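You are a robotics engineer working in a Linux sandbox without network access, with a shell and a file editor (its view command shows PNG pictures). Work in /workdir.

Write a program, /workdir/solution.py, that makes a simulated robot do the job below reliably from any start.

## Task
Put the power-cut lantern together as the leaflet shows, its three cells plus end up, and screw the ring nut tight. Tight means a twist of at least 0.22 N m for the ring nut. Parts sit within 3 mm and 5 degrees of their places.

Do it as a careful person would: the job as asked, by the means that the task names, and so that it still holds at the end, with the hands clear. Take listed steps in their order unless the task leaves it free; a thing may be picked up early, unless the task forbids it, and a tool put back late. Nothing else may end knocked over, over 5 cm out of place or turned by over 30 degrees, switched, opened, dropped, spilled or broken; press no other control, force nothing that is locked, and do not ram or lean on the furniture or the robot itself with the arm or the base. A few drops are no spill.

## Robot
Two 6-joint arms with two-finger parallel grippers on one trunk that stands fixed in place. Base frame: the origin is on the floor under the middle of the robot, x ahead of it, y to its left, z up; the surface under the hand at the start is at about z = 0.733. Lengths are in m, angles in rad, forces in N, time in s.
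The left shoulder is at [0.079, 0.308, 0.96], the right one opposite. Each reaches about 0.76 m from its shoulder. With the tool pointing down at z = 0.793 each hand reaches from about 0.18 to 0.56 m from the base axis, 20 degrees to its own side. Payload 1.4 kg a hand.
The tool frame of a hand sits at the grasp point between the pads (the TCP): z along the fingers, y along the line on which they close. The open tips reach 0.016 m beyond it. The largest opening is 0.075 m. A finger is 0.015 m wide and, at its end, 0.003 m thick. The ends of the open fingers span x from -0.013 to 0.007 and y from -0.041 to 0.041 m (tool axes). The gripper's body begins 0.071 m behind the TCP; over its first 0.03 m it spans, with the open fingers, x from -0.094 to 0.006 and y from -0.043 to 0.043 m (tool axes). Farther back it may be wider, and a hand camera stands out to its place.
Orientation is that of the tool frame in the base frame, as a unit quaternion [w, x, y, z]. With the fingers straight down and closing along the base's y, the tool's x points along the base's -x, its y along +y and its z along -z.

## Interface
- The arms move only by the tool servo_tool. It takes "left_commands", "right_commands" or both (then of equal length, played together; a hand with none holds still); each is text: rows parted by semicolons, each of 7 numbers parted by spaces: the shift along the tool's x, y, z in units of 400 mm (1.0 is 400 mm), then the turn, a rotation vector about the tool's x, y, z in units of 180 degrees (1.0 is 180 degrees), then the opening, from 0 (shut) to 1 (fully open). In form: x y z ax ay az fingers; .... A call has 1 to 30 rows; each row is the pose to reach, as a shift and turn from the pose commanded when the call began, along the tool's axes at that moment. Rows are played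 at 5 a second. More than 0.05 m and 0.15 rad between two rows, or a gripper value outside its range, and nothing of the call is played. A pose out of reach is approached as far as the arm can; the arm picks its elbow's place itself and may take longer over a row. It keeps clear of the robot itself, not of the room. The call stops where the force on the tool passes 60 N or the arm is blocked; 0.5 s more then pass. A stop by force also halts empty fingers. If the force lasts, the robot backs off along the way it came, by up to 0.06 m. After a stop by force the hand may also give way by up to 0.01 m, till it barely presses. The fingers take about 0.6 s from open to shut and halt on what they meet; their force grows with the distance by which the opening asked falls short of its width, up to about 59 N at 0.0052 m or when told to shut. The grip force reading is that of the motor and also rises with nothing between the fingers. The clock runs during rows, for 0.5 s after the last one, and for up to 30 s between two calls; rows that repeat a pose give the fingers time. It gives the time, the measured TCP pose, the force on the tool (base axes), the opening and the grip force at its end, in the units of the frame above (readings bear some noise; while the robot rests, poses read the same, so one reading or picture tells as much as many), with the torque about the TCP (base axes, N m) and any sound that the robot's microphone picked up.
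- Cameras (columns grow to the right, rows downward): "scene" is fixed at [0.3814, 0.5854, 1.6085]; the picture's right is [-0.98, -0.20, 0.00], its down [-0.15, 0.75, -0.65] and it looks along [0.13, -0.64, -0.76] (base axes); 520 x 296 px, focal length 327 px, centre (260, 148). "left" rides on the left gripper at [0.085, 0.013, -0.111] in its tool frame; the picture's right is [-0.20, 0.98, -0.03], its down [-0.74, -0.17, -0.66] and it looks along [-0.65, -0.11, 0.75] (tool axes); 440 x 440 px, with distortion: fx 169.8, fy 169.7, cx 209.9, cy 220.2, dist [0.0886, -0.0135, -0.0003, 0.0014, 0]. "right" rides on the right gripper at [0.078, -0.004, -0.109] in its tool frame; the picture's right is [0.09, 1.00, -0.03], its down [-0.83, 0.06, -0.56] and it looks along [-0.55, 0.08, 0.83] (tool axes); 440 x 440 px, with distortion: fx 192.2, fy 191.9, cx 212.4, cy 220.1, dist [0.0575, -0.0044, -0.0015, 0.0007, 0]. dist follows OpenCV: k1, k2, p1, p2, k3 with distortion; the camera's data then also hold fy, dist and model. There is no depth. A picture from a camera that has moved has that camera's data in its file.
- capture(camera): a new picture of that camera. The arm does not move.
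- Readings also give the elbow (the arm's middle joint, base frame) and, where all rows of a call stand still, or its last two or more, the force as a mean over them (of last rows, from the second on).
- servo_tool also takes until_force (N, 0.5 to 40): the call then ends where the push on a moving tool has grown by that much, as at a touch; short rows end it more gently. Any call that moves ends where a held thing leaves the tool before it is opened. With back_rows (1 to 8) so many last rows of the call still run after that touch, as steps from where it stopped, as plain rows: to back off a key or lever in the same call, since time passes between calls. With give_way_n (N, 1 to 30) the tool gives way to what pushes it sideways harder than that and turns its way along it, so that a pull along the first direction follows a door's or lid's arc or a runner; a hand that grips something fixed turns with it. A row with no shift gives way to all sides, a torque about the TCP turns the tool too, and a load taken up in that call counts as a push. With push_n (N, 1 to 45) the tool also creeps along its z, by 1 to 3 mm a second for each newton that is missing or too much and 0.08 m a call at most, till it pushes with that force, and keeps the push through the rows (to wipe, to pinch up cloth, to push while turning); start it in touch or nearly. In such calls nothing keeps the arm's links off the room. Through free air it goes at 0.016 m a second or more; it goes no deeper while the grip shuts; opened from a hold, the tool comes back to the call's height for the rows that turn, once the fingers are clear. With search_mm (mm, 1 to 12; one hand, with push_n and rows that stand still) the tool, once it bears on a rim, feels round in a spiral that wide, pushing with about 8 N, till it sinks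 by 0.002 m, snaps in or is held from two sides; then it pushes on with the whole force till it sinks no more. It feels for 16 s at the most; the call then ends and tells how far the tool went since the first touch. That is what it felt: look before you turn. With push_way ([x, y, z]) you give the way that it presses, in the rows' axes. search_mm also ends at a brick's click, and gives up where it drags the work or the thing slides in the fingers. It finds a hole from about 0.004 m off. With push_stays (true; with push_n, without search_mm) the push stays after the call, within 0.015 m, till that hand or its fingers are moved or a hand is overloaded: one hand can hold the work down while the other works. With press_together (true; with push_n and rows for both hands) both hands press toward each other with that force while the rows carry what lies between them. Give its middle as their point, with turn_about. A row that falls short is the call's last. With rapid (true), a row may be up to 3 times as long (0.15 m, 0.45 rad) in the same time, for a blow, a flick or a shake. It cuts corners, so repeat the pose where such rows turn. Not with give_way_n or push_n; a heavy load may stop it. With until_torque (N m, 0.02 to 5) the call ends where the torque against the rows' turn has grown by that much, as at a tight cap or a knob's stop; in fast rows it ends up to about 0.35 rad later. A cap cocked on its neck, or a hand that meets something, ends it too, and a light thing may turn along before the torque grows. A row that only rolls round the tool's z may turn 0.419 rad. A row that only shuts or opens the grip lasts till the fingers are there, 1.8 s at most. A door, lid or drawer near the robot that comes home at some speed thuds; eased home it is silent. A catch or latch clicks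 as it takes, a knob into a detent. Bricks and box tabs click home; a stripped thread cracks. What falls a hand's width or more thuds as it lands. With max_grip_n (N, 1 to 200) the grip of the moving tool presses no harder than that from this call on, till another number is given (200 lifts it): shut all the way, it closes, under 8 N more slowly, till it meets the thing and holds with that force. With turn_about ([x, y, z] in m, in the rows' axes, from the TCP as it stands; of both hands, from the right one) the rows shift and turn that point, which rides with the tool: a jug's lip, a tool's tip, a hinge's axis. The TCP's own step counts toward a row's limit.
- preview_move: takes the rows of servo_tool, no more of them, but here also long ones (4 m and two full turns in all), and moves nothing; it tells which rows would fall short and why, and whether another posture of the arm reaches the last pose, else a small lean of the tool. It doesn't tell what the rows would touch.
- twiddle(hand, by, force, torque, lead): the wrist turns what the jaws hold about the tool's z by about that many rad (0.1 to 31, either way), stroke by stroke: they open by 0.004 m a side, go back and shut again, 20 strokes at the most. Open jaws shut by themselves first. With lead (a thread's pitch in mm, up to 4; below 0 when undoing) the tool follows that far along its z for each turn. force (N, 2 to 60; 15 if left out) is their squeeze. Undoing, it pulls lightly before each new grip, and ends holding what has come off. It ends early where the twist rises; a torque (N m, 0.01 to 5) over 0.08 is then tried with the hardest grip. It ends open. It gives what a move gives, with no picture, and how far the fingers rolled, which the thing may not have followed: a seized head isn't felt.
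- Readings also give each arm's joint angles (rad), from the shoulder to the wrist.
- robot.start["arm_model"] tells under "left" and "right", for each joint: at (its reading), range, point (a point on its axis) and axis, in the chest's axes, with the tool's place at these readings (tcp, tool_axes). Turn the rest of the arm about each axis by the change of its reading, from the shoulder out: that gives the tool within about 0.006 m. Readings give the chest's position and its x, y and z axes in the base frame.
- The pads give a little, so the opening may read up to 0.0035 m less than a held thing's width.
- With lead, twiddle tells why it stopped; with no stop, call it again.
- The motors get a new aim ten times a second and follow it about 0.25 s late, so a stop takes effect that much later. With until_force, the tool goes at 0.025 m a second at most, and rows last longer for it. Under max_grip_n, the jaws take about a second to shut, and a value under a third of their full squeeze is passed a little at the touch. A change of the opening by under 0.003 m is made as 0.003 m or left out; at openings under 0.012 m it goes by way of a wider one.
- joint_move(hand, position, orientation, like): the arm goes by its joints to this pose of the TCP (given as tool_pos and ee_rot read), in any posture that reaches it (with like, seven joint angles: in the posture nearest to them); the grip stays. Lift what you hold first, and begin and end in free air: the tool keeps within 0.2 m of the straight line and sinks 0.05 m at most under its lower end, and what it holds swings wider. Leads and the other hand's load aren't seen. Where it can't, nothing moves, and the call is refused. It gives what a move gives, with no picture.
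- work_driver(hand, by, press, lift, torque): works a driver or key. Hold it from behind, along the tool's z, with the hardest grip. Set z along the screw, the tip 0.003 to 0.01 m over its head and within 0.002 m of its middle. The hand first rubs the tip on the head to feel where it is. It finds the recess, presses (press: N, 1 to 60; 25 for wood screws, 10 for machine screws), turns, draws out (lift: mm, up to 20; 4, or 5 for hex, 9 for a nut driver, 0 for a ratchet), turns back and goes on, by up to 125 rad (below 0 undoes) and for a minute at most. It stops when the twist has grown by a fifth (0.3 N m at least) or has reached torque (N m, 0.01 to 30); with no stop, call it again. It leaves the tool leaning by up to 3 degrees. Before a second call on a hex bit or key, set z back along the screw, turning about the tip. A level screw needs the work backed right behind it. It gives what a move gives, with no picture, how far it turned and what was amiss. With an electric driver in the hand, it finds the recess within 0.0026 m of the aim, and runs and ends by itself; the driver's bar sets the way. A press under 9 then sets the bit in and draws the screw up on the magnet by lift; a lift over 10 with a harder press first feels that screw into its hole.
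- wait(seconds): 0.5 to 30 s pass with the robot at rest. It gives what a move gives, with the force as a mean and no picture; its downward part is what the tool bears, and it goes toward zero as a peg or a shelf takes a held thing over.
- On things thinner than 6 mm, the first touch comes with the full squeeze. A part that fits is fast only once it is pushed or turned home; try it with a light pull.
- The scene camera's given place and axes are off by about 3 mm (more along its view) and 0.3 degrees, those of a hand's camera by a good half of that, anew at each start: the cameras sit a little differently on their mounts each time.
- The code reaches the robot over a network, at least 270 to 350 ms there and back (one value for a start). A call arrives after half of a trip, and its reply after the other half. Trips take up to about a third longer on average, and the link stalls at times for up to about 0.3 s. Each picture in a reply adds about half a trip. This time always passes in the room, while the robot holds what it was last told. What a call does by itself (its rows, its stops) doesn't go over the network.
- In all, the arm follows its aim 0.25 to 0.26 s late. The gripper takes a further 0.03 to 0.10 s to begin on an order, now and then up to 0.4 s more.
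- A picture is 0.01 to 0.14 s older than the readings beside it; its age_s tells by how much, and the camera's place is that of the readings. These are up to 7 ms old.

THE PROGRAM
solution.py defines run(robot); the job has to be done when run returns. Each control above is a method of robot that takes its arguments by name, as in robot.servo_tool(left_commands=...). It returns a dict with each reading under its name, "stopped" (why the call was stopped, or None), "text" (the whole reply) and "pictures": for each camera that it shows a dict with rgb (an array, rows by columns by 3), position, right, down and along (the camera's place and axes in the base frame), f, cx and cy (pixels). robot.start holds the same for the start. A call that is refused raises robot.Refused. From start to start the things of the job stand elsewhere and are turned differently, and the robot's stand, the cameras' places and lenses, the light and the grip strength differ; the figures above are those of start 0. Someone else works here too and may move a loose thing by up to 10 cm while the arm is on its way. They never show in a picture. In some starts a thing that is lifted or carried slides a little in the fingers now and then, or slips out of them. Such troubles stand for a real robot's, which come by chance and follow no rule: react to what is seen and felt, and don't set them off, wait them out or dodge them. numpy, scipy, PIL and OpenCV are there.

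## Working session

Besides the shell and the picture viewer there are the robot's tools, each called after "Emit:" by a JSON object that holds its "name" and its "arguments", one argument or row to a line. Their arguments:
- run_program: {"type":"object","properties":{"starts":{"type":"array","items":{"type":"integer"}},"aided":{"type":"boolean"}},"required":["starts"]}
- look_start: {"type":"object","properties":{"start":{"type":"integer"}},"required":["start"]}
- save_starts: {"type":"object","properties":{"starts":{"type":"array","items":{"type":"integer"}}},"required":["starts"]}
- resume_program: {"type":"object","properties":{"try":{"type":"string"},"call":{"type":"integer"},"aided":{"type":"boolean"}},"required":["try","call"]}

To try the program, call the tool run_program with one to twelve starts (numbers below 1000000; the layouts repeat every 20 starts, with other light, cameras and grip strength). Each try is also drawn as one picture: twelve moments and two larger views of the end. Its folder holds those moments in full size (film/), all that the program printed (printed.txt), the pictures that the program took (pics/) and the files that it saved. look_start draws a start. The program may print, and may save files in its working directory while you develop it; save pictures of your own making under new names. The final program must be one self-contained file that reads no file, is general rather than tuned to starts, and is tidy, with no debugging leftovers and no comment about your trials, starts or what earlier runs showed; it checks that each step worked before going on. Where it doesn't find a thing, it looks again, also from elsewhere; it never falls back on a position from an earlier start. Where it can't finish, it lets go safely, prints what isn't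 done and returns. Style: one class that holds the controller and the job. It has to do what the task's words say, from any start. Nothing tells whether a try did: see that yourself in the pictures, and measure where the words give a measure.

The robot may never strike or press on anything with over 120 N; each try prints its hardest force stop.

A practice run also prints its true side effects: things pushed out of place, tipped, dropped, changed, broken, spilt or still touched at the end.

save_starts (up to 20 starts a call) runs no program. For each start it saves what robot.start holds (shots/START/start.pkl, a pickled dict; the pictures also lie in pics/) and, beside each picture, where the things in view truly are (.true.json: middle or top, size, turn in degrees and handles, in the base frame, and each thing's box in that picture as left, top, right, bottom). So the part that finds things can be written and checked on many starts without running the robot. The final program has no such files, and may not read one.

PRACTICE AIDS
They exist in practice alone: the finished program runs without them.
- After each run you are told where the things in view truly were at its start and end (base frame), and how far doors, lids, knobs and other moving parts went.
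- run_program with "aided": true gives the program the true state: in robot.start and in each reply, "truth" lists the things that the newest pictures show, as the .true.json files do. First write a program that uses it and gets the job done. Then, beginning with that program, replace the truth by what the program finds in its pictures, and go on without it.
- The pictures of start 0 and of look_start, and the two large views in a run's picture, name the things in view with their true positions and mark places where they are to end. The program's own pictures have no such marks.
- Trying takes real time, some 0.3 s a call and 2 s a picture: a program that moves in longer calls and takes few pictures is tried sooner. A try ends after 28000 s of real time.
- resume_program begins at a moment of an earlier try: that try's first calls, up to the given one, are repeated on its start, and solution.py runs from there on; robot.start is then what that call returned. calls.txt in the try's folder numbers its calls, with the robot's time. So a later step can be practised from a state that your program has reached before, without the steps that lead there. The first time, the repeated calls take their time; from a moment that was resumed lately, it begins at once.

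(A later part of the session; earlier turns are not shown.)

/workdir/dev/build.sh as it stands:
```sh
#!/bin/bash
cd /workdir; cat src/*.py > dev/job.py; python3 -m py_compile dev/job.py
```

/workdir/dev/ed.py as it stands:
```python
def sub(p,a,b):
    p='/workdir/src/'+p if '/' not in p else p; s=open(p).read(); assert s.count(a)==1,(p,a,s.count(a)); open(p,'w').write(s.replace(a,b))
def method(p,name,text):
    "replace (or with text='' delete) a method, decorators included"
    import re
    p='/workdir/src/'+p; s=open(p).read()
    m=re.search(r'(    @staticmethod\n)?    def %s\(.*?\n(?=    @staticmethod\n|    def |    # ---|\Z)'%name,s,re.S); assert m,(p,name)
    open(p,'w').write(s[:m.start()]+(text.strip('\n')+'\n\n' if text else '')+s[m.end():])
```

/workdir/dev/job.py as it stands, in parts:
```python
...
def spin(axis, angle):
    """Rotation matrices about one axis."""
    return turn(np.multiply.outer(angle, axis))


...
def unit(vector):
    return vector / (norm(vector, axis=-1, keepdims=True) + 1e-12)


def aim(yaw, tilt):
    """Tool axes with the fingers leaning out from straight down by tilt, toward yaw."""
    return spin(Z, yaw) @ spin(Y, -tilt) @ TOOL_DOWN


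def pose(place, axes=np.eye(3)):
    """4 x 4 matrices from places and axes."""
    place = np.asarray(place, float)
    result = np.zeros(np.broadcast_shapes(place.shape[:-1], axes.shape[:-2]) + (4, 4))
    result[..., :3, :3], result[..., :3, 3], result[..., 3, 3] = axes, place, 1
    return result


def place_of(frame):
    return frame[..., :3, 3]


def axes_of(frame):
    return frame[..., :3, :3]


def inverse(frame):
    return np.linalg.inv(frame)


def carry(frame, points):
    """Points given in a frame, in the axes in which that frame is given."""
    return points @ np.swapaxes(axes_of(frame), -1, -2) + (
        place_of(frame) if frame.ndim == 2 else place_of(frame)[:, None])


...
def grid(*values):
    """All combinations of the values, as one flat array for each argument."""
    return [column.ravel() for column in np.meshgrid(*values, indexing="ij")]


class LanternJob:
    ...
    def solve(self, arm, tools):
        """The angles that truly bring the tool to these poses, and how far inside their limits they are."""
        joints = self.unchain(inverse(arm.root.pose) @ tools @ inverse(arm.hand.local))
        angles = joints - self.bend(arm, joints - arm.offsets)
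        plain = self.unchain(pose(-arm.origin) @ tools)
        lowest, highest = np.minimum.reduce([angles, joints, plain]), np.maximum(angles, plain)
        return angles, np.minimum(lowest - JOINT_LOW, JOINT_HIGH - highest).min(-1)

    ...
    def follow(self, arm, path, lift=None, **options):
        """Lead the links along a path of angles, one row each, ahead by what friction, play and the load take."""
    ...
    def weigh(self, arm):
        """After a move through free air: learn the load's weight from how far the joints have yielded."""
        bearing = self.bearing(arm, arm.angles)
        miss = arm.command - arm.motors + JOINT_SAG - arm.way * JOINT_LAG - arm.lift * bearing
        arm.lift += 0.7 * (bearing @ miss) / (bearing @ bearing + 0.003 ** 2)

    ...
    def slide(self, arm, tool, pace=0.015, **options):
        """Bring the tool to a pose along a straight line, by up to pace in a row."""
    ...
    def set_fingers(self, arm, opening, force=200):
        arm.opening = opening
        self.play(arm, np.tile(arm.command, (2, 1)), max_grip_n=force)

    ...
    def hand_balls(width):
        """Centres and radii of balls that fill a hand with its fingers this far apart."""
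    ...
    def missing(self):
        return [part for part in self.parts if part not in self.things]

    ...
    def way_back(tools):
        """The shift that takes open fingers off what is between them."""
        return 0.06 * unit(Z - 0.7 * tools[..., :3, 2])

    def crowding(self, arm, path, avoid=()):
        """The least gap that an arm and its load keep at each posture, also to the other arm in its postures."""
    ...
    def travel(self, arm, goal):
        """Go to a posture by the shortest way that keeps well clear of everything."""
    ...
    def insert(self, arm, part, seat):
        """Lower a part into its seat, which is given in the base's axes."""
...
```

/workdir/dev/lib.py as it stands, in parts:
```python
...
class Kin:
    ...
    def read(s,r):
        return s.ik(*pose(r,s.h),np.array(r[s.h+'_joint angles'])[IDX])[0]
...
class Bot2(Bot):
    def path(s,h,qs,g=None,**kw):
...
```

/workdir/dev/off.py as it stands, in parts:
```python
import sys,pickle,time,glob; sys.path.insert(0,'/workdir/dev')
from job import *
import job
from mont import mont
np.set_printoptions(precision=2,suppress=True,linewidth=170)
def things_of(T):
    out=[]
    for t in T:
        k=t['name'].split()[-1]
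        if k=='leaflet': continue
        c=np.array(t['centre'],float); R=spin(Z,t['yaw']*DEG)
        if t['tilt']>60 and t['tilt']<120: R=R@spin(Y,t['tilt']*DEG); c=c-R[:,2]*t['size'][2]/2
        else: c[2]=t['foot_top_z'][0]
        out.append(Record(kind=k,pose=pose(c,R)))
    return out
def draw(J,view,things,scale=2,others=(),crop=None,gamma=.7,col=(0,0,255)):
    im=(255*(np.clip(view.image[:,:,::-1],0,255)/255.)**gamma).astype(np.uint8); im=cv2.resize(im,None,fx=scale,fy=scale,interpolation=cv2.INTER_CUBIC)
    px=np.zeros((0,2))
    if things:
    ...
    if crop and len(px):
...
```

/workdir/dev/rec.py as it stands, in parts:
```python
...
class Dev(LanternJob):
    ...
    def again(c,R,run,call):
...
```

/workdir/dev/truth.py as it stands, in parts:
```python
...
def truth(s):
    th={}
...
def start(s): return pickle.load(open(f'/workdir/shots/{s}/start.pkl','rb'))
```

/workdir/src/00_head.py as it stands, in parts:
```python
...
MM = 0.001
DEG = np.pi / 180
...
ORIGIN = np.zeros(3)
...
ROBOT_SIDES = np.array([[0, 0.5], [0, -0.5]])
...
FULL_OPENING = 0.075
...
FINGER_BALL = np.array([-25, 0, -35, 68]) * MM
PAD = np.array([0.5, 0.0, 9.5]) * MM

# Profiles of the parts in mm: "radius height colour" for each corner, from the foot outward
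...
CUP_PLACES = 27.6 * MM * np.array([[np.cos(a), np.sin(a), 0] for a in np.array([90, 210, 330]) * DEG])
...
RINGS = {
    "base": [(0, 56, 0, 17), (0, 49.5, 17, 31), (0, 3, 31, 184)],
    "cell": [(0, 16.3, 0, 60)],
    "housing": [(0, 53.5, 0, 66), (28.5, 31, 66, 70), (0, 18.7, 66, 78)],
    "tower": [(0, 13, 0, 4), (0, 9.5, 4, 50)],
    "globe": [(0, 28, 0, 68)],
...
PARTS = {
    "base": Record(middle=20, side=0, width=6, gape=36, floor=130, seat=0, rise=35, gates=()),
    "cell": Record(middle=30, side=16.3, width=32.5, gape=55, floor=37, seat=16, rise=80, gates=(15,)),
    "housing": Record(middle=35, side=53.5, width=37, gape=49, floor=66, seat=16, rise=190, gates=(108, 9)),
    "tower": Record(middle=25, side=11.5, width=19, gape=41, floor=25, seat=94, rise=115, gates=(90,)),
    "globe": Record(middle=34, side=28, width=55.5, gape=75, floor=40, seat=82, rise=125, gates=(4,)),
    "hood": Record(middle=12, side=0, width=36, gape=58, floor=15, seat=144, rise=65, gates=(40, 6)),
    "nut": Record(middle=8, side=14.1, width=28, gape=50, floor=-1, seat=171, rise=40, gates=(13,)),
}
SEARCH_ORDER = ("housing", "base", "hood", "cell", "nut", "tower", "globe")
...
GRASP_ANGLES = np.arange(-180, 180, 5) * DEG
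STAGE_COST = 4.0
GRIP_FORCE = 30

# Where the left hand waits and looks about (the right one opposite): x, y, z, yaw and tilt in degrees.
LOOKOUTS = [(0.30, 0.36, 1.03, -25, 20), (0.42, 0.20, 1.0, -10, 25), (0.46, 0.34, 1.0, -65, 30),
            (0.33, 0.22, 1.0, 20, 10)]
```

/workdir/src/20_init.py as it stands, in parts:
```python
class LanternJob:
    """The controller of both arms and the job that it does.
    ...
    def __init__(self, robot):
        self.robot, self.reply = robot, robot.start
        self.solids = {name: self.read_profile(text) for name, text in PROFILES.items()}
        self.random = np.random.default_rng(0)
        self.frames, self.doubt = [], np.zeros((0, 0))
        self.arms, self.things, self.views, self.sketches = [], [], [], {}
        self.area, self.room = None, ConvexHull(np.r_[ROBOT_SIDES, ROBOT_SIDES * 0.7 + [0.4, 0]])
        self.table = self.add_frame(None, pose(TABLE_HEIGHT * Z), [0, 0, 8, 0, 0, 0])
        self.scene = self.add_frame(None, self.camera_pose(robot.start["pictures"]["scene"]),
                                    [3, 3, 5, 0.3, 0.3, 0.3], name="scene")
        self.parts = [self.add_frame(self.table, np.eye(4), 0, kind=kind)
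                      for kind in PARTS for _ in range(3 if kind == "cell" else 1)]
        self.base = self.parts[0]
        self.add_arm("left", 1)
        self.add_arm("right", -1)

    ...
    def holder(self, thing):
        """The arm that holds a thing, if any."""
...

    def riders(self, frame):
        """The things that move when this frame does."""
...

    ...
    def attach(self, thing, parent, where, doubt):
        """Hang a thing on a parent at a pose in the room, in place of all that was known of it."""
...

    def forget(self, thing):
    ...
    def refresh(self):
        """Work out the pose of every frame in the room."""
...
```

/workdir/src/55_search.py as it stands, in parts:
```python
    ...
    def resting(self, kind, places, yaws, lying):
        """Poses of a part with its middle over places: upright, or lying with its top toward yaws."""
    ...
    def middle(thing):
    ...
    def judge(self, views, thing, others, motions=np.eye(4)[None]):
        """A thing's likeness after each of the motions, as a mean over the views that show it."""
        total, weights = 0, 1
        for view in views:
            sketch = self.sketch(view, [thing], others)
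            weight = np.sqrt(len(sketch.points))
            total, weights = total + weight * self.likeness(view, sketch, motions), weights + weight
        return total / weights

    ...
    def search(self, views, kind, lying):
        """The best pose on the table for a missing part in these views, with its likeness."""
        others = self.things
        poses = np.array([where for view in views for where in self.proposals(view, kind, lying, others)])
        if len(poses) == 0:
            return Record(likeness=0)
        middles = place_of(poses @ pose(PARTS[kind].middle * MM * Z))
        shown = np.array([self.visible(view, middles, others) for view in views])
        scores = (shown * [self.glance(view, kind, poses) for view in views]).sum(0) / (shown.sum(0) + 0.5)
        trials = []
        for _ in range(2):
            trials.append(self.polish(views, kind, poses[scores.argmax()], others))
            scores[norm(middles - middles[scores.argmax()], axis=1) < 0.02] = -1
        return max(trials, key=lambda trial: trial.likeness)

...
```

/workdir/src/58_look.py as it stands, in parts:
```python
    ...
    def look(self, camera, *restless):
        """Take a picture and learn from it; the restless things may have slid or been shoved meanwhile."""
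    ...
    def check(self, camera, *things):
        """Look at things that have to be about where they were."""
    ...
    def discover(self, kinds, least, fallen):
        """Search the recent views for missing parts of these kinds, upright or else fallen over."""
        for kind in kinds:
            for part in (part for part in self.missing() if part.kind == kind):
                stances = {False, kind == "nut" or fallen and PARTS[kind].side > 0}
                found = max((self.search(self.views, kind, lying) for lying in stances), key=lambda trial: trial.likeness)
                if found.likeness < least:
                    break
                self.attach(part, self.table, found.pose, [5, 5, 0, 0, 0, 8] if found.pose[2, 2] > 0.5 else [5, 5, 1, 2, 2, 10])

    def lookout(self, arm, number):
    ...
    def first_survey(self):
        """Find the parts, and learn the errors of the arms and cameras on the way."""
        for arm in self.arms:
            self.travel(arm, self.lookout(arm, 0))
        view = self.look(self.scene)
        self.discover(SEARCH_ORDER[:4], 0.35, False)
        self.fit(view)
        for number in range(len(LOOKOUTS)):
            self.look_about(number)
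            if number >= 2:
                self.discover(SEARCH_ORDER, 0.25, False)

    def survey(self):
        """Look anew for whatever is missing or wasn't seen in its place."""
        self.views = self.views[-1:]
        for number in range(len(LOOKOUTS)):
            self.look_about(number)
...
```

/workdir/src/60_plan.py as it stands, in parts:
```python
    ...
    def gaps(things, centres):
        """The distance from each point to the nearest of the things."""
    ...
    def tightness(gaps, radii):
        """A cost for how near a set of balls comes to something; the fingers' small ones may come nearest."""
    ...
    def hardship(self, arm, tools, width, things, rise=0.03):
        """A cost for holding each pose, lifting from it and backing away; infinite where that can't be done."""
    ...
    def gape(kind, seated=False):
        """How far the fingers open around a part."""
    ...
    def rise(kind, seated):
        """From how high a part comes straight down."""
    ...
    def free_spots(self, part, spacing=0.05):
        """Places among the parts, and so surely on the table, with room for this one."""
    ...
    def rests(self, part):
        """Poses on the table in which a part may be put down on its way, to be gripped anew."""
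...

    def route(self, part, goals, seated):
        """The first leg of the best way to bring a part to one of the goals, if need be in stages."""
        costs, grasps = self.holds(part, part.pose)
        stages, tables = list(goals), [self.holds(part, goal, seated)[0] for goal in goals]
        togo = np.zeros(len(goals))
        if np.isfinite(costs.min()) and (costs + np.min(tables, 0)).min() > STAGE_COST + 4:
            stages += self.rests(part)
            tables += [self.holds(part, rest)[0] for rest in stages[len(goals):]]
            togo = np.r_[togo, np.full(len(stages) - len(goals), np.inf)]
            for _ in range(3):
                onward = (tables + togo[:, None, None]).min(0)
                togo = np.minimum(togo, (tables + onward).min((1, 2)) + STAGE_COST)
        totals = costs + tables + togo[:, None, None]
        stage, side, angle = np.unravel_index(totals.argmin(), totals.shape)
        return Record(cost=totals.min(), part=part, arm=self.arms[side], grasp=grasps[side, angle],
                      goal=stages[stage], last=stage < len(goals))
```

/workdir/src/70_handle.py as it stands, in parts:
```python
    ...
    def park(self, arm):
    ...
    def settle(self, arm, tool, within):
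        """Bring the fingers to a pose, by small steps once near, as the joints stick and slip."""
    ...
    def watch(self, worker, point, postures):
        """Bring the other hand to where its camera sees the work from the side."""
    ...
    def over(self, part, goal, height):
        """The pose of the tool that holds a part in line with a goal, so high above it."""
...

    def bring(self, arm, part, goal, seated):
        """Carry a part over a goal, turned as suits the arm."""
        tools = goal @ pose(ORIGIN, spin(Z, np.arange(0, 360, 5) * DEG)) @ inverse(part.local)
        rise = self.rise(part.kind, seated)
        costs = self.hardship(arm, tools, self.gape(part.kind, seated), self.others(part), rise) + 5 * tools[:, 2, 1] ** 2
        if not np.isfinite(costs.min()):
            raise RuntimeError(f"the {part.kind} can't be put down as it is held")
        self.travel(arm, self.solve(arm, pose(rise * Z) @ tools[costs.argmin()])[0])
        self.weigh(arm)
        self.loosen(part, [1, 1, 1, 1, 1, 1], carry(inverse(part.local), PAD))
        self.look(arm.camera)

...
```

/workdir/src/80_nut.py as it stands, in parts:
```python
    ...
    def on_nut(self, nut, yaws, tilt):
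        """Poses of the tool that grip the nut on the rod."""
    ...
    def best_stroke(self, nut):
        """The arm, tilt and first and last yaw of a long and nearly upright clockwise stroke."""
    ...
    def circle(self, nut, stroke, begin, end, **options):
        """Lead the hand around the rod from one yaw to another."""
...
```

View /tmp/a.png

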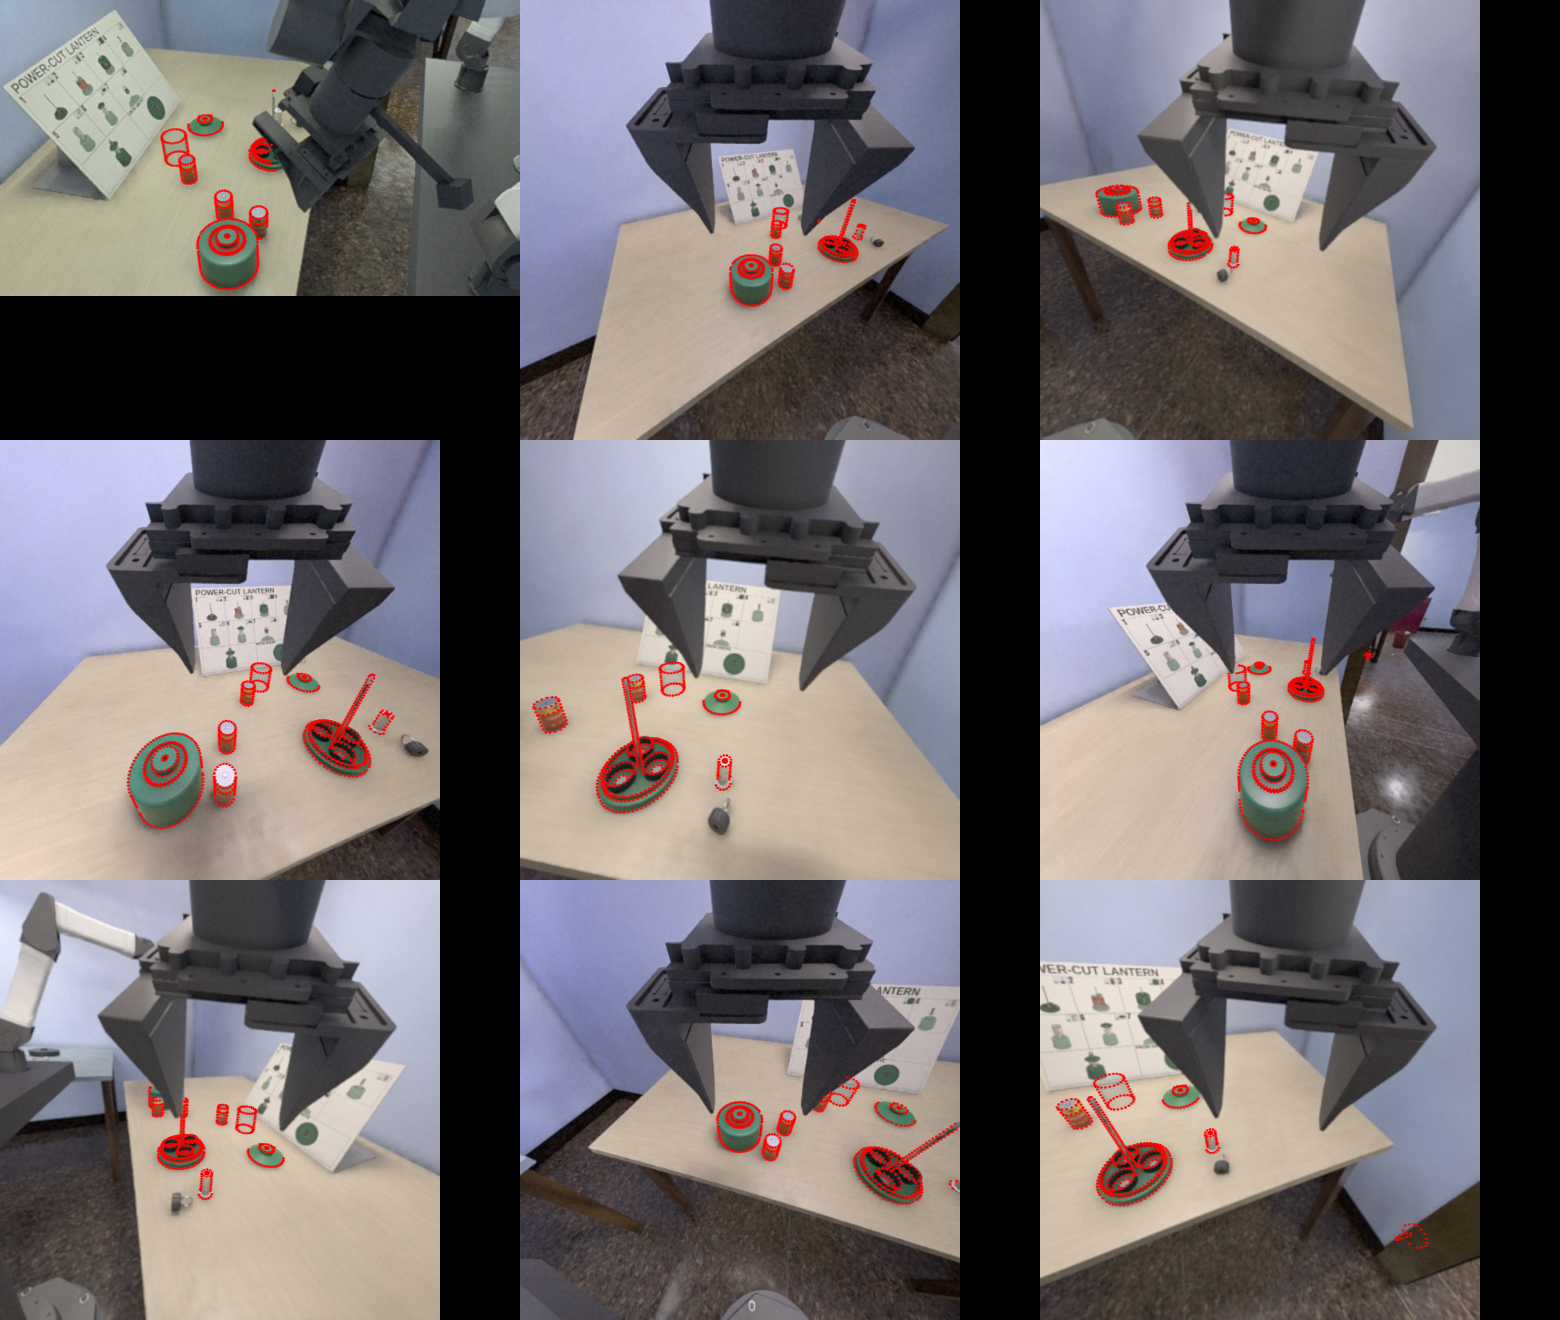

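```bash
cd /workdir && cat > /tmp/e3.py <<'E'
import sys; sys.path.insert(0,'/workdir/dev')
from ed import *
sub('55_search.py','total, weights = 0, 1','total, weights = 0, len(views)')
sub('55_search.py','(shown.sum(0) + 0.5)','(shown.sum(0) + len(views) / 5)')
method('60_plan.py','holds','''
    def holds(self, kind, where, seated, things):
        """For each arm and each angle of the fingers to a part: the least cost of holding it there, and the grasp."""
        angles, spins = grid(GRASP_ANGLES, np.arange(0, 360, 15) * DEG)
        up = axes_of(where)[2]
        if abs(up[2]) < 0.7:
            spins = spins + np.arctan2(up[1], up[0])
        grasps = pose(ORIGIN, spin(Z, spins)) @ self.grasps(kind, angles)
        tools, width = where @ grasps, self.gape(kind, seated)
        balls = self.hand_balls(width)
        own = self.gaps([Record(kind=kind, pose=np.eye(4))], carry(self.grasps(kind, GRASP_ANGLES), balls[:, :3]))
        own = np.repeat(self.tightness(own, balls[:, 3]), len(angles) // len(GRASP_ANGLES))
        some = (np.abs(tools[:, 2, 1]) < 0.2) & (tools[:, 2, 2] < 0.05) & np.isfinite(own)
        costs = np.full((2, len(tools)), np.inf)
        for number, arm in enumerate(self.arms):
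            costs[number, some] = own[some] + self.hardship(arm, tools[some], width, things, self.rise(kind, seated))
        costs = costs.reshape(2, len(GRASP_ANGLES), -1)
        return costs.min(2), grasps.reshape(len(GRASP_ANGLES), -1, 4, 4)[np.arange(len(GRASP_ANGLES)), costs.argmin(2)]

    def landing(self, part, goal, seated):
        """The cost and the tool's pose for putting a held part down at a goal, turned as suits the arm."""
        spins = np.arange(0, 360, 5) * DEG
        tools = goal @ pose(ORIGIN, spin(Z, spins)) @ inverse(part.local)
        costs = self.hardship(self.holder(part), tools, self.gape(part.kind, seated), self.others(part), self.rise(part.kind, seated))
        costs += 5 * tools[:, 2, 1] ** 2 + 3 * (part is self.base) * np.abs(np.sin(spins / 2 * (3 if len(self.riders(part)) == 1 else 1)))
        return costs.min(), tools[costs.argmin()]
''')
method('60_plan.py','seats','''
    def seats(self, kind):
        """The free poses for a part of this kind, in the base's axes."""
        places = (CUP_PLACES if kind == "cell" else ORIGIN[None]) + PARTS[kind].seat * MM * Z
        return [pose(place) for place in places if not any(
            thing.kind == kind and norm(place_of(thing.local) - place) < 0.02 for thing in self.riders(self.base))]
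''')
method('60_plan.py','route','''
    def route(self, part, goals, seated):
        """The first leg of the best way to bring a part to one of the goals, if need be in stages."""
        others, arm = self.others(part), self.holder(part)
        picks, grasps = self.holds(part.kind, part.pose, False, others)
        stages, tables, firsts = [], [], []
        for more, final in ((goals, seated), (self.rests(part), False)):
            for stage in more:
                stages.append(stage)
                tables.append(self.holds(part.kind, stage, final, others)[0])
                firsts.append(np.full_like(picks, self.landing(part, stage, final)[0]) if arm else picks + tables[-1])
            togo = np.where(np.arange(len(stages)) < len(goals), 0, HOPELESS if arm else np.inf)[:, None, None]
            for _ in range(3):
                togo = np.minimum(togo, (tables + (tables + togo).min(0)).min((1, 2), keepdims=True) + STAGE_COST)
            totals = firsts + togo
            if totals.min() < STAGE_COST + 4 or not arm and np.isinf(picks.min() + np.min(tables)):
                break
        stage, side, angle = np.unravel_index(totals.argmin(), totals.shape)
        return Record(cost=totals.min(), part=part, arm=arm or self.arms[side], grasp=grasps[side, angle],
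                      goal=stages[stage], seated=seated and stage < len(goals))

    def outlook(self, site, loose):
        """What it would cost to fit the loose parts if the base stood at this pose."""
        shift = site @ inverse(self.base.pose)
        lantern = [Record(kind=thing.kind, pose=shift @ thing.pose) for thing in self.riders(self.base)]
        total = 0
        for kind in PARTS:
            alike = sorted((part for part in loose if part.kind == kind), key=lambda part: part.pose[1, 3])
            loose = [part for part in loose if part.kind != kind]
            for part, seat in zip(alike, sorted((site @ seat for seat in self.seats(kind)), key=lambda seat: seat[1, 3])):
                picks, puts = (np.minimum(self.holds(kind, where, where is seat, lantern + loose)[0], HOPELESS)
                               for where in (part.pose, seat))
                total += min((picks + puts).min(), picks.min() + puts.min() + 2 * STAGE_COST)
                lantern.append(Record(kind=kind, pose=seat))
        return total

    def sites(self, spot, count):
        """Poses of the base on a spot, turned so that its free cups face the arms as well as may be."""
        sites = self.resting("base", spot, np.arange(0, 360 if self.riders(self.base)[1:] else 120, 12) * DEG, False)
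        cups = unit(np.array([place_of(sites @ seat) - spot for seat in self.seats("cell") or [np.eye(4)]])[..., :2])
        ways = np.array([arm.origin - spot for arm in self.arms])[:, :2]
        facing = (cups @ unit(ways).T - 4 * np.maximum(norm(ways, axis=1) - 0.54, 0)).max(2).min(0)
        return list(sites[np.argsort(-facing)[:count]])

    def better_site(self, loose):
        """The first leg of a move of the base that is worth its cost, if there is one."""
        present = self.outlook(self.base.pose, loose)
        if present < EASY_COST * len(loose):
            return None
        spots = sorted(self.free_spots(self.base, 0.04), key=lambda spot: norm(spot - WORK_SPOT))[:9]
        sites = [self.sites(spot, 1)[0] for spot in spots + [place_of(self.base.pose)]]
        rated = sorted(((self.outlook(site, loose), site) for site in sites), key=lambda pair: pair[0])
        rated += [(self.outlook(site, loose), site) for _, best in rated[:2] for site in self.sites(place_of(best), 5)[1:]]
        for cost, site in sorted(rated, key=lambda pair: pair[0])[:3]:
            leg = self.route(self.base, [site], False)
            if cost + leg.cost + STAGE_COST < present:
                return leg
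        return None
''')
sub('00_head.py','STAGE_COST = 4.0\n','''STAGE_COST, EASY_COST, HOPELESS = 4.0, 7.0, 40.0
WORK_SPOT = np.array([0.46, 0, 0])
''')
E
python3 /tmp/e3.py && dev/build.sh && cd dev && cat > sim.py <<'E'
# offline: a job whose things are put in from the truth
from off import *
from truth import *
def make(s):
    J=LanternJob(Record(start=start(s))); T=things_of(truth(s))
    J.table.local=pose(Z*[t for t in T if t.kind=='base'][0].pose[2,3]); J.refresh()
    for t in T: J.attach([p for p in J.missing() if p.kind==t.kind][0],J.table,t.pose,[0]*6)
    P=np.array([J.middle(t)[:2] for t in J.things]); J.area=ConvexHull(P); J.room=ConvexHull(np.r_[P,ROBOT_SIDES])
    return J
E
cat > t9.py <<'E'
from sim import *
for s in range(int(sys.argv[1]),20,2):
    J=make(s); t=time.time(); c0=J.outlook(J.base.pose,J.parts[1:]); t1=time.time()-t; p0=J.base.pose[:2,3]
    l=J.better_site(J.parts[1:]); o='%.2f %5.2f %5.1f'%(*p0,c0)
    if l: J.attach(J.base,J.table,l.goal,[0]*6); o+=' -> %.2f %5.2f %5.1f (%.1f) '%(*l.goal[:2,3],J.outlook(l.goal,J.parts[1:]),l.cost)
    else: o+=' '*27
    t2=time.time()-t; loose=J.parts[1:]
    while loose:
        l=min((J.route(p,J.base.pose@J.seats(p.kind),True) for p in loose if p.kind==loose[0].kind),key=lambda l:l.cost); p=l.part; loose=[q for q in loose if q is not p]
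        o+='%s %4.1f%s%s '%(p.kind[:2],l.cost,l.arm.name[0],' ' if l.seated else '*')
        J.attach(p,J.base,l.goal if l.seated else J.base.pose@J.seats(p.kind)[0],[0]*6)
    print('%2d'%s,o,'%.1f %.0f %.0fs'%(t1,t2,time.time()-t))
E
export OMP_NUM_THREADS=1 OPENBLAS_NUM_THREADS=1; (timeout 500 python3 t9.py 0 > /tmp/o0 & timeout 500 python3 t9.py 1 > /tmp/o1; wait; sort -n /tmp/o0 /tmp/o1)
```

```text
 0 0.55 -0.12  59.0 -> 0.54 -0.08  21.3 (1.2) ce  2.1r  ce  2.4l  ce  2.7r  ho  5.0l  to  1.9r  gl  2.1r  ho  2.3r  nu  2.8l   0.5 10 11s
 1 0.72  0.12 153.9 -> 0.46  0.20  68.0 (1.5) ce  2.0r  ce  2.4l  ce  2.6l  ho  5.2l  to  2.0l  gl  2.0l  ho  infl  nu  8.5l*  0.3 9 12s
 2 0.54 -0.04  59.7 -> 0.46 -0.04  21.6 (1.3) ce  2.2l  ce  2.4r  ce  2.6l  ho  5.1l  to  2.0l  gl  2.0r  ho  2.3r  nu  3.2l   0.5 12 13s
 3 0.65 -0.08  63.1 -> 0.62 -0.04  24.5 (1.3) ce  2.0r  ce  2.5r  ce  4.3l  ho  5.1r  to  2.1r  gl  2.1r  ho  2.7r  nu  3.7r   0.4 7 7s
 4 0.57 -0.03  67.2 -> 0.34  0.04  30.1 (1.4) ce  2.1r  ce  2.4r  ce  2.5l  ho  5.4r  to  2.0r  gl  2.3l  ho  2.3r  nu  8.5r*  0.5 11 14s
 5 0.33 -0.38  62.2 -> 0.38 -0.04  22.0 (1.5) ce  2.2r  ce  2.2l  ce  2.8r  ho  5.1l  to  2.0l  gl  2.0r  ho  2.3r  nu  3.4r   0.5 9 10s
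 6 0.48 -0.18  22.1                           ce  2.1l  ce  2.3l  ce  2.6r  ho  5.1l  to  2.1r  gl  2.2l  ho  2.3r  nu  3.4r   0.5 1 2s
 7 0.52  0.05  61.5 -> 0.46 -0.00  28.9 (1.2) ce  2.0l  ce  2.1r  ce  2.5l  ho  5.1l  to  1.9l  gl  1.9r  ho  2.5r  nu  9.4l*  0.5 11 14s
 8 0.49 -0.04  24.1                           ce  2.0l  ce  2.2r  ce  2.5l  ho  5.2l  to  1.9r  gl  2.4l  ho  2.8r  nu  2.8r   0.4 1 2s
 9 0.65 -0.01 103.2 -> 0.62  0.04  62.6 (1.4) ce  2.1r  ce  2.6r  ce  4.0l  ho  5.1l  to  2.2l  gl  2.3l  ho  infl  nu  2.8r   0.4 9 10s
10 0.60  0.09  41.3                           ce  2.0r  ce  3.6l  ce  infl  ho  5.2l  to  2.2l  gl  2.3l  ho  8.7r* nu  2.9r   0.5 1 4s
11 0.60 -0.06  62.3                           ce  2.0r  ce  2.8l  ce  3.8r  ho  5.2l  to  2.1r  gl  2.1r  ho  infl  nu  2.7r   0.4 6 7s
12 0.42 -0.02  24.7                           ce  2.1l  ce  2.3r  ce  3.4l  ho  5.1l  to  2.8r  gl  2.1r  ho  2.5l  nu  4.5r   0.6 1 2s
13 0.56 -0.12  23.3                           ce  2.1r  ce  2.3l  ce  3.9r  ho  5.4l  to  1.9r  gl  2.0r  ho  2.4r  nu  3.8r   0.4 1 2s
14 0.57 -0.02  59.1 -> 0.42  0.04  21.5 (1.3) ce  2.2l  ce  2.4r  ce  2.5l  ho  5.2l  to  2.1r  gl  2.1l  ho  2.3r  nu  2.8r   0.5 11 12s
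15 0.63 -0.03  68.0 -> 0.54 -0.04  22.3 (1.3) ce  2.1l  ce  2.2r  ce  7.7r* ho  5.1l  to  2.0r  gl  2.0l  ho  2.3r  nu  3.7r   0.4 10 12s
16 0.47  0.07  60.6 -> 0.46  0.08  22.5 (1.3) ce  2.1l  ce  2.3r  ce  2.8l  ho  5.2l  to  2.0l  gl  2.0r  ho  3.0r  nu  3.2r   0.5 11 12s
17 0.55 -0.16  73.1 -> 0.54 -0.16  64.9 (1.3) ce  2.0r  ce  2.4l  ce  infl  ho  5.2r  to  3.4l  gl  2.0r  ho  2.3r  nu  3.0r   0.4 6 6s
18 0.69 -0.01  79.9 -> 0.54  0.04  21.4 (1.3) ce  2.0l  ce  2.3r  ce  2.4l  ho  5.1l  to  2.0r  gl  2.0r  ho  2.4r  nu  3.2r   0.3 8 9s
19 0.67  0.11 100.7 -> 0.58  0.12  61.3 (1.3) ce  2.1l  ce  3.3l  ce  7.9l* ho  5.1l  to  1.9l  gl  2.0l  ho  infl  nu  3.1l   0.3 5 6s
```

```bash
cd /workdir/dev && cat > t13.py <<'E'
from sim import *
for s in range(20):
    J=make(s); p=J.parts[7]; c=p.pose[:3,3]
    r=[norm((c-a.origin)[:2]) for a in J.arms]
    if min(r)<.63: continue
    print(s,c,np.round(r,3),J.holds('hood',p.pose,False,[])[0].min(), ' '.join('%s %.2f %.2f |'%(t.kind[:3],*t.pose[:2,3]) for t in J.others(p) if norm(t.pose[:3,3]-c)<.25),[(t['centre'],t['yaw']) for t in truth(s) if t['name']=='leaflet'])
E
python3 t13.py
```

```text
1 [ 0.74 -0.14  0.74] [0.81 0.7 ] inf  []
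3 [ 0.69 -0.43  0.72] [0.97 0.64] 1.1532761976760635 cel 0.62 -0.34 | []
7 [ 0.68 -0.15  0.73] [0.76 0.64] 1.0811150008177213 cel 0.43 -0.12 | cel 0.49 -0.13 | glo 0.56 -0.20 | nut 0.66 0.08 | []
8 [ 0.69 -0.1   0.73] [0.75 0.67] 1.4347060379397854 bas 0.49 -0.04 | cel 0.64 0.10 | tow 0.51 -0.17 | glo 0.70 0.05 | []
9 [ 0.76 -0.17  0.74] [0.84 0.71] inf bas 0.65 -0.01 | cel 0.64 -0.32 | []
10 [ 0.67 -0.08  0.72] [0.72 0.65] 1.2450587921792375 bas 0.60 0.09 | cel 0.51 -0.10 | cel 0.68 -0.23 | nut 0.57 -0.21 | []
11 [ 0.75 -0.16  0.73] [0.83 0.71] inf bas 0.60 -0.06 | cel 0.58 -0.20 | []
16 [0.66 0.   0.73] [0.67 0.67] 1.543586551143795 bas 0.47 0.07 | cel 0.54 -0.07 | glo 0.52 -0.14 | nut 0.46 -0.05 | []
19 [ 0.76 -0.12  0.73] [0.82 0.73] inf bas 0.67 0.11 | []
```

```bash
cd /workdir && cat > /tmp/e4.py <<'E'
import sys; sys.path.insert(0,'/workdir/dev')
from ed import *
sub('00_head.py','4.0, 7.0, 40.0','4.0, 4.0, 40.0')
sub('00_head.py','gates=(13,)','gates=(12.5,)')
sub('00_head.py','GRIP_FORCE = 30\n','''GRIP_FORCE = 30
# The twist on the nut, over that of its free running, at which it counts as tight (N m).
TIGHT = 0.39
''')
method('70_handle.py','pick','''
    def grips(self, arm, part):
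        """Whether the fingers stand as far apart as this part is wide."""
        return -4.5 < self.width(arm) / MM - PARTS[part.kind].width < 4

    def pick(self, arm, part, grasp):
        """Grip a part and lift it."""
        self.park(self.other(arm))
        arm.opening = self.gape(part.kind)
        tool = part.pose @ grasp
        self.travel(arm, self.solve(arm, pose(self.way_back(tool)) @ tool)[0])
        self.check(arm.camera, part)
        self.slide(arm, pose(self.way_back(tool) / 4) @ part.pose @ grasp)
        self.check(arm.camera, part)
        self.settle(arm, part.pose @ grasp, 1.5 * MM)
        self.set_fingers(arm, 0, GRIP_FORCE)
        if not self.grips(arm, part):
            part.misses = 1
            raise RuntimeError(f"the grip on the {part.kind} reads {self.width(arm) / MM:.0f} mm")
        aside = carry(inverse(arm.hand.pose) @ part.pose @ grasp, PAD)[1] * arm.hand.pose[:3, 1]
        self.attach(part, arm.hand, pose(-aside) @ part.pose, [1, 0.7, 1, 1, 1, 1])
        self.hoist(arm, part)
        self.weigh(arm)
        self.check(arm.camera, part)

    def hoist(self, arm, part):
        """Raise a held part straight up, clear of the table or of the lantern."""
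        facts, place = PARTS[part.kind], place_of(inverse(self.base.pose) @ part.pose)
        inside = part is not self.base and norm(place[:2]) < 0.04
        height = (facts.seat + facts.rise) * MM - place[2] if inside else 0.04
        self.slide(arm, pose(height * Z) @ arm.hand.pose, lift=facts.weight)
''')
method('70_handle.py','bring','''
    def bring(self, arm, part, goal, seated):
        """Carry a part over a goal."""
        cost, tool = self.landing(part, goal, seated)
        if np.isinf(cost):
            raise RuntimeError(f"the {part.kind} can't be put down as it is held")
        self.park(self.other(arm))
        self.travel(arm, self.solve(arm, pose(self.rise(part.kind, seated) * Z) @ tool)[0])
        self.weigh(arm)
''')
method('70_handle.py','release','''
    def release(self, arm, part, onto, where):
        """Open the fingers and back away."""
        self.attach(part, onto, where, [1.5, 1.5, 2.5, 2, 2, 3] if onto is self.base else self.rest_doubt(where))
        self.set_fingers(arm, self.gape(part.kind, onto is self.base))
        self.slide(arm, pose(self.way_back(arm.hand.pose)) @ arm.hand.pose, lift=0)

    def put_down(self, arm, part, goal):
        """Set a held part on the table."""
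        self.bring(arm, part, goal, False)
        self.check(arm.camera, part)
        self.slide(arm, self.over(part, goal, 8 * MM))
        self.check(arm.camera, part)
        self.slide(arm, self.over(part, goal, -5 * MM), 0.003)
        self.release(arm, part, self.table, self.over(part, pose(place_of(part.pose - goal) * [1, 1, 0]) @ goal, 0) @ part.local)
        self.check(arm.camera, part)
''')
method('70_handle.py','insert','''
    def height(self, part, seat):
        """How high a part is above a seat that is given in the base's axes."""
        return place_of(inverse(self.base.pose @ seat) @ part.pose)[2]

    def jiggle(self, arm, tool):
        """Feel round a pose in a spiral that widens and narrows again."""
        angles = np.linspace(0, 6 * np.pi, 26)
        shifts = 2.5 * MM * np.sin(angles / 6)[:, None] * (spin(Z, angles) @ X)
        self.follow(arm, self.solve(arm, pose(shifts) @ tool)[0])

    def lower(self, arm, part, seat, height, enough, pace):
        """Lower a part toward a height over its seat, and tell whether it has sunk below enough."""
        self.slide(arm, self.over(part, self.base.pose @ seat, height), pace)
        if self.height(part, seat) > enough:
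            self.jiggle(arm, self.over(part, self.base.pose @ seat, max(height, self.height(part, seat) - 12 * MM)))
        return self.height(part, seat) < enough

    def thread(self, arm, part, seat, gate):
        """Bring a part down through a narrow gate, watched from two sides."""
        for height in np.arange(gate + 6 * MM, self.height(part, seat), 0.03)[:0:-1]:
            if not self.lower(arm, part, seat, height, height + 10 * MM, 0.012):
                raise RuntimeError(f"the {part.kind} sticks")
        for _ in range(4):
            self.slide(arm, self.over(part, self.base.pose @ seat, gate + 6 * MM))
            self.check(arm.camera, part, self.base)
            self.look(self.other(arm).camera)
            self.settle(arm, self.over(part, self.base.pose @ seat, gate + 4 * MM), 1.2 * MM)
            if self.lower(arm, part, seat, max(gate - 13 * MM, -6 * MM), max(gate - 5 * MM, 2.5 * MM), 0.003):
                return
        raise RuntimeError(f"the {part.kind} doesn't go in")

    def insert(self, arm, part, seat):
        """Put a held part into its seat, which is given in the base's axes, and see that it sits there."""
        gates, watcher = np.array(PARTS[part.kind].gates) * MM, self.other(arm)
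        self.bring(arm, part, self.base.pose @ seat, True)
        self.check(arm.camera, part, self.base)
        tool = self.over(part, self.base.pose @ seat, 0)
        self.watch(arm, carry(self.base.pose @ seat, gates[0] * Z), self.solve(arm, pose([ORIGIN, self.way_back(tool)]) @ tool)[0])
        self.look(watcher.camera)
        for gate in gates:
            self.thread(arm, part, seat, gate)
        for height in np.arange(-5 * MM, self.height(part, seat) - 6.5 * MM, 0.03)[::-1]:
            if not self.lower(arm, part, seat, height, height + 12 * MM, 0.008):
                raise RuntimeError(f"the {part.kind} sticks")
        self.check(arm.camera, part, self.base)
        self.look(watcher.camera)
        if self.height(part, seat) > max(gates[-1] - 4 * MM, 3 * MM):
            raise RuntimeError(f"the {part.kind} isn't down in its place")
        self.release(arm, part, self.base, part.pose)
        self.look(arm.camera, self.base)
        self.look(watcher.camera)

    def drag(self, part):
        """Draw a part that lies out of reach nearer, with the shut fingertips on its top."""
        arm = min(self.arms, key=lambda arm: norm(arm.origin - place_of(part.pose)))
        way = unit((arm.origin - place_of(part.pose)) * [1, 1, 0])
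        tilts, rolls = grid(np.arange(30, 75, 5) * DEG, np.arange(-90, 91, 15) * DEG)
        tools = pose(8 * MM * way + (RINGS[part.kind][-1][3] + 4) * MM * Z,
                     aim(np.arctan2(-way[1], -way[0]), tilts) @ spin(Z, rolls)) @ pose(-FINGERTIP)
        costs = sum(self.hardship(arm, pose(place_of(part.pose) + shift) @ tools, 0, self.others(part))
                    for shift in (ORIGIN, DRAG_LENGTH * way))
        if np.isinf(costs.min()):
            raise RuntimeError(f"the {part.kind} is out of reach")
        touch = tools[costs.argmin()]
        self.park(self.other(arm))
        self.set_fingers(arm, 0, GRIP_FORCE)
        self.travel(arm, self.solve(arm, pose(place_of(part.pose) + self.way_back(touch)) @ touch)[0])
        self.check(arm.camera, part)
        self.settle(arm, pose(place_of(part.pose) + 4 * MM * Z) @ touch, 3 * MM)
        self.slide(arm, pose(place_of(part.pose)) @ touch, lift=-DRAG_FORCE)
        self.slide(arm, pose(place_of(part.pose) + DRAG_LENGTH * way) @ touch, 0.004)
        self.slide(arm, pose(0.05 * Z) @ arm.hand.pose, lift=0)
        self.forget(part)
''')
sub('00_head.py','PAD = np.array([0.5, 0.0, 9.5]) * MM\n','PAD, FINGERTIP = np.array([[0.5, 0, 9.5], [0.5, 0, 16]]) * MM\n')
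sub('00_head.py','GRIP_FORCE = 30\n','GRIP_FORCE, DRAG_FORCE, DRAG_LENGTH = 30, 5, 0.08\n')
sub('58_look.py','''[5, 5, 0, 0, 0, 8] if found.pose[2, 2] > 0.5 else [5, 5, 1, 2, 2, 10])
''','''self.rest_doubt(found.pose))

    @staticmethod
    def rest_doubt(where):
        """How far, in mm and degrees, a thing on the table may be from the pose first given to it."""
        return [5, 5, 0, 0, 0, 8] if where[2, 2] > 0.5 else [5, 5, 1, 2, 2, 10]
''')
sub('58_look.py','''                self.discover(SEARCH_ORDER, 0.25, False)
''','''                self.discover(SEARCH_ORDER, 0.25, False)
        if self.missing():
            self.survey()
        places = np.array([self.middle(part)[:2] for part in self.parts])
        self.area, self.room = ConvexHull(places), ConvexHull(np.r_[places, ROBOT_SIDES])
''')
s=open('/workdir/src/00_head.py').read()
for k,w in dict(base=1.2,cell=.9,housing=.8,tower=.2,globe=.3,hood=.3,nut=.3).items():
    s=s.replace('    "%s": Record(middle'%k,'    "%s": Record(weight=%.1f, middle'%(k,w))
open('/workdir/src/00_head.py','w').write(s)
E
python3 /tmp/e4.py; cat >> src/80_nut.py <<'E'
    def wind(self, nut, stroke, twists):
        """Grip the nut and turn it by one stroke, or till it is tight, which it tells.

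        The hand presses the lantern to the table, the harder the more the twist grows, so that it can't turn along.
        """
        arm, yaw, grown = stroke.arm, stroke.first, 0
        self.set_fingers(arm, 0)
        if not self.grips(arm, nut):
            raise RuntimeError(f"the grip on the nut reads {self.width(arm) / MM:.0f} mm")
        while yaw > stroke.last and grown < TIGHT:
            most = max(twists[-3:]) - np.median(twists[:12]) if twists else 0
            step = min(yaw - stroke.last, (40 if most < 0.1 else 10) * DEG)
            self.circle(nut, stroke, yaw, yaw - step, lift=-min(2 + len(twists), 10) - min(60 * max(most, 0), 22))
            nut.local, yaw = nut.local @ pose(ORIGIN, spin(Z, -step)), yaw - step
            twists.append(self.reply[arm.name + "_moment"][2])
            grown = twists[-1] - np.median(twists[:12])
        self.circle(nut, stroke, yaw, yaw, lift=0)
        self.set_fingers(arm, self.gape("nut"))
        if grown < TIGHT:
            self.circle(nut, stroke, yaw, stroke.first)
        return grown >= TIGHT

    def screw(self, nut):
        """Screw the nut down the rod till it is tight."""
        stroke = self.best_stroke(nut)
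        arm, middle = stroke.arm, (stroke.first + stroke.last) / 2
        tool = self.on_nut(nut, middle, stroke.tilt + 0.35)
        self.park(self.other(arm))
        arm.opening = self.gape("nut")
        self.travel(arm, self.solve(arm, pose(0.7 * self.way_back(tool)) @ tool)[0])
        self.check(arm.camera, self.base)
        self.slide(arm, self.on_nut(nut, middle, stroke.tilt), 0.008)
        self.circle(nut, stroke, middle, stroke.first)
        for _ in range(int(MOST_TURNS * 2 * np.pi / (stroke.first - stroke.last))):
            self.check(arm.camera, self.base)
            self.settle(arm, self.on_nut(nut, stroke.first, stroke.tilt), 2 * MM)
            if self.wind(nut, stroke, self.twists):
                self.tight = True
                return
        raise RuntimeError("the nut doesn't get tight")

E
cat > src/90_main.py <<'E'
    # ---------------------------------------------------------------- the job

    def loose(self):
        """The parts that are still to be fitted, in the leaflet's order."""
        return [part for part in self.parts[1:] if part.parent is not self.base]

    def next_leg(self, due):
        """The best leg toward the lantern for one of these like parts; the hardest seat is filled first."""
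        seats = self.base.pose @ self.seats(due[0].kind)
        costs = [self.holds(due[0].kind, seat, True, self.riders(self.base))[0].min() for seat in seats]
        for seat in seats[np.argsort(costs)[::-1]]:
            leg = min((self.route(part, [seat], True) for part in due), key=lambda leg: leg.cost)
            if leg.cost < HOPELESS:
                break
        return leg

    def clearing(self, part):
        """A leg that takes away what stands in the way of gripping a part, if there is such a thing."""
        for other in self.loose():
            rest = [thing for thing in self.others(part) if thing is not other]
            if other is not part and np.isfinite(self.holds(part.kind, part.pose, False, rest)[0].min()):
                goals = [goal for goal in self.rests(other) if norm(place_of(goal - part.pose)) > 0.2]
                if goals and np.isfinite((leg := self.route(other, goals, False)).cost):
                    return leg
        return None

    def plan(self):
        """The next leg of the job; None if the part that is due has to be dragged nearer first."""
        loose = self.loose()
        due = [part for part in loose if part.kind == loose[0].kind]
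        for part in filter(self.holder, self.things):
            return self.next_leg([part]) if part in due else self.route(part, self.rests(part), False)
        movable = due[0].kind in ("cell", "housing", "tower")
        if not self.sited and (leg := self.better_site(loose)):
            return leg
        self.sited = True
        if (leg := self.next_leg(due)).cost < HOPELESS:
            return leg
        if np.isinf(self.holds(due[0].kind, due[0].pose, False, self.others(due[0]))[0].min()) and (leg := self.clearing(due[0])):
            return leg
        return self.better_site(loose) if movable else None

    def advance(self):
        """Do the next step of the job."""
        if self.area is None:
            self.first_survey()
        elif self.missing() or any(thing.misses > (thing is not self.suspect) for thing in self.things):
            self.survey()
        if not self.loose():
            self.screw(self.parts[-1])
        elif not (leg := self.plan()):
            self.drag(self.loose()[0])
        else:
            self.suspect = leg.part
            if not self.holder(leg.part):
                self.pick(leg.arm, leg.part, leg.grasp)
            if leg.seated:
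                self.insert(leg.arm, leg.part, min(self.seats(leg.part.kind), key=lambda seat: norm(self.base.pose @ seat - leg.goal)))
            else:
                self.put_down(leg.arm, leg.part, leg.goal)

    def recover(self):
        """After a mishap: find out what is still held, and get the hands free."""
        for arm in self.arms:
            load = self.load(arm)
            with suppress(RuntimeError):
                self.set_fingers(arm, 0 if load else min(self.width(arm) + 0.012, FULL_OPENING), GRIP_FORCE)
            if load and not self.grips(arm, load):
                self.forget(load)
            with suppress(RuntimeError):
                if self.load(arm):
                    self.hoist(arm, load)
                elif arm.lift or self.crowding(arm, arm.angles[None]) < 0.01:
                    self.slide(arm, pose(self.way_back(arm.hand.pose)) @ arm.hand.pose, lift=0)

    def work(self):
        """Do the job, and print what isn't done if it can't be finished."""
        for _ in range(MOST_STEPS):
            try:
                self.advance()
            except RuntimeError as mishap:
                print(f"Trying again: {mishap}.")
                self.recover()
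            if self.tight:
                break
        for arm in self.arms:
            with suppress(RuntimeError):
                self.park(arm)
        print("The lantern is put together and its nut is tight." if self.tight else
              "Not done: " + ", ".join([f"fitting the {part.kind}" for part in self.loose()] + ["tightening the nut."]))


def run(robot):
    LanternJob(robot).work()
E
cat > /tmp/e5.py <<'E'
import sys; sys.path.insert(0,'/workdir/dev')
from ed import *
sub('00_head.py','TIGHT = 0.39\n','TIGHT = 0.39\nMOST_TURNS, MOST_STEPS = 8, 30\n')
sub('20_init.py','        self.table = self.add_frame','        self.twists, self.sited, self.tight, self.suspect = [], False, False, None\n        self.table = self.add_frame')
E
python3 /tmp/e5.py; dev/build.sh; sed -n '/^def watchdog/,$p' dev/lib.py
```

```text
def watchdog(seconds):
    import threading,os,sys,faulthandler
    def end():
        print('WATCHDOG',flush=True); faulthandler.dump_traceback(file=open('watchdog.txt','w')); os._exit(1)
    t=threading.Timer(seconds,end); t.daemon=True; t.start()
```

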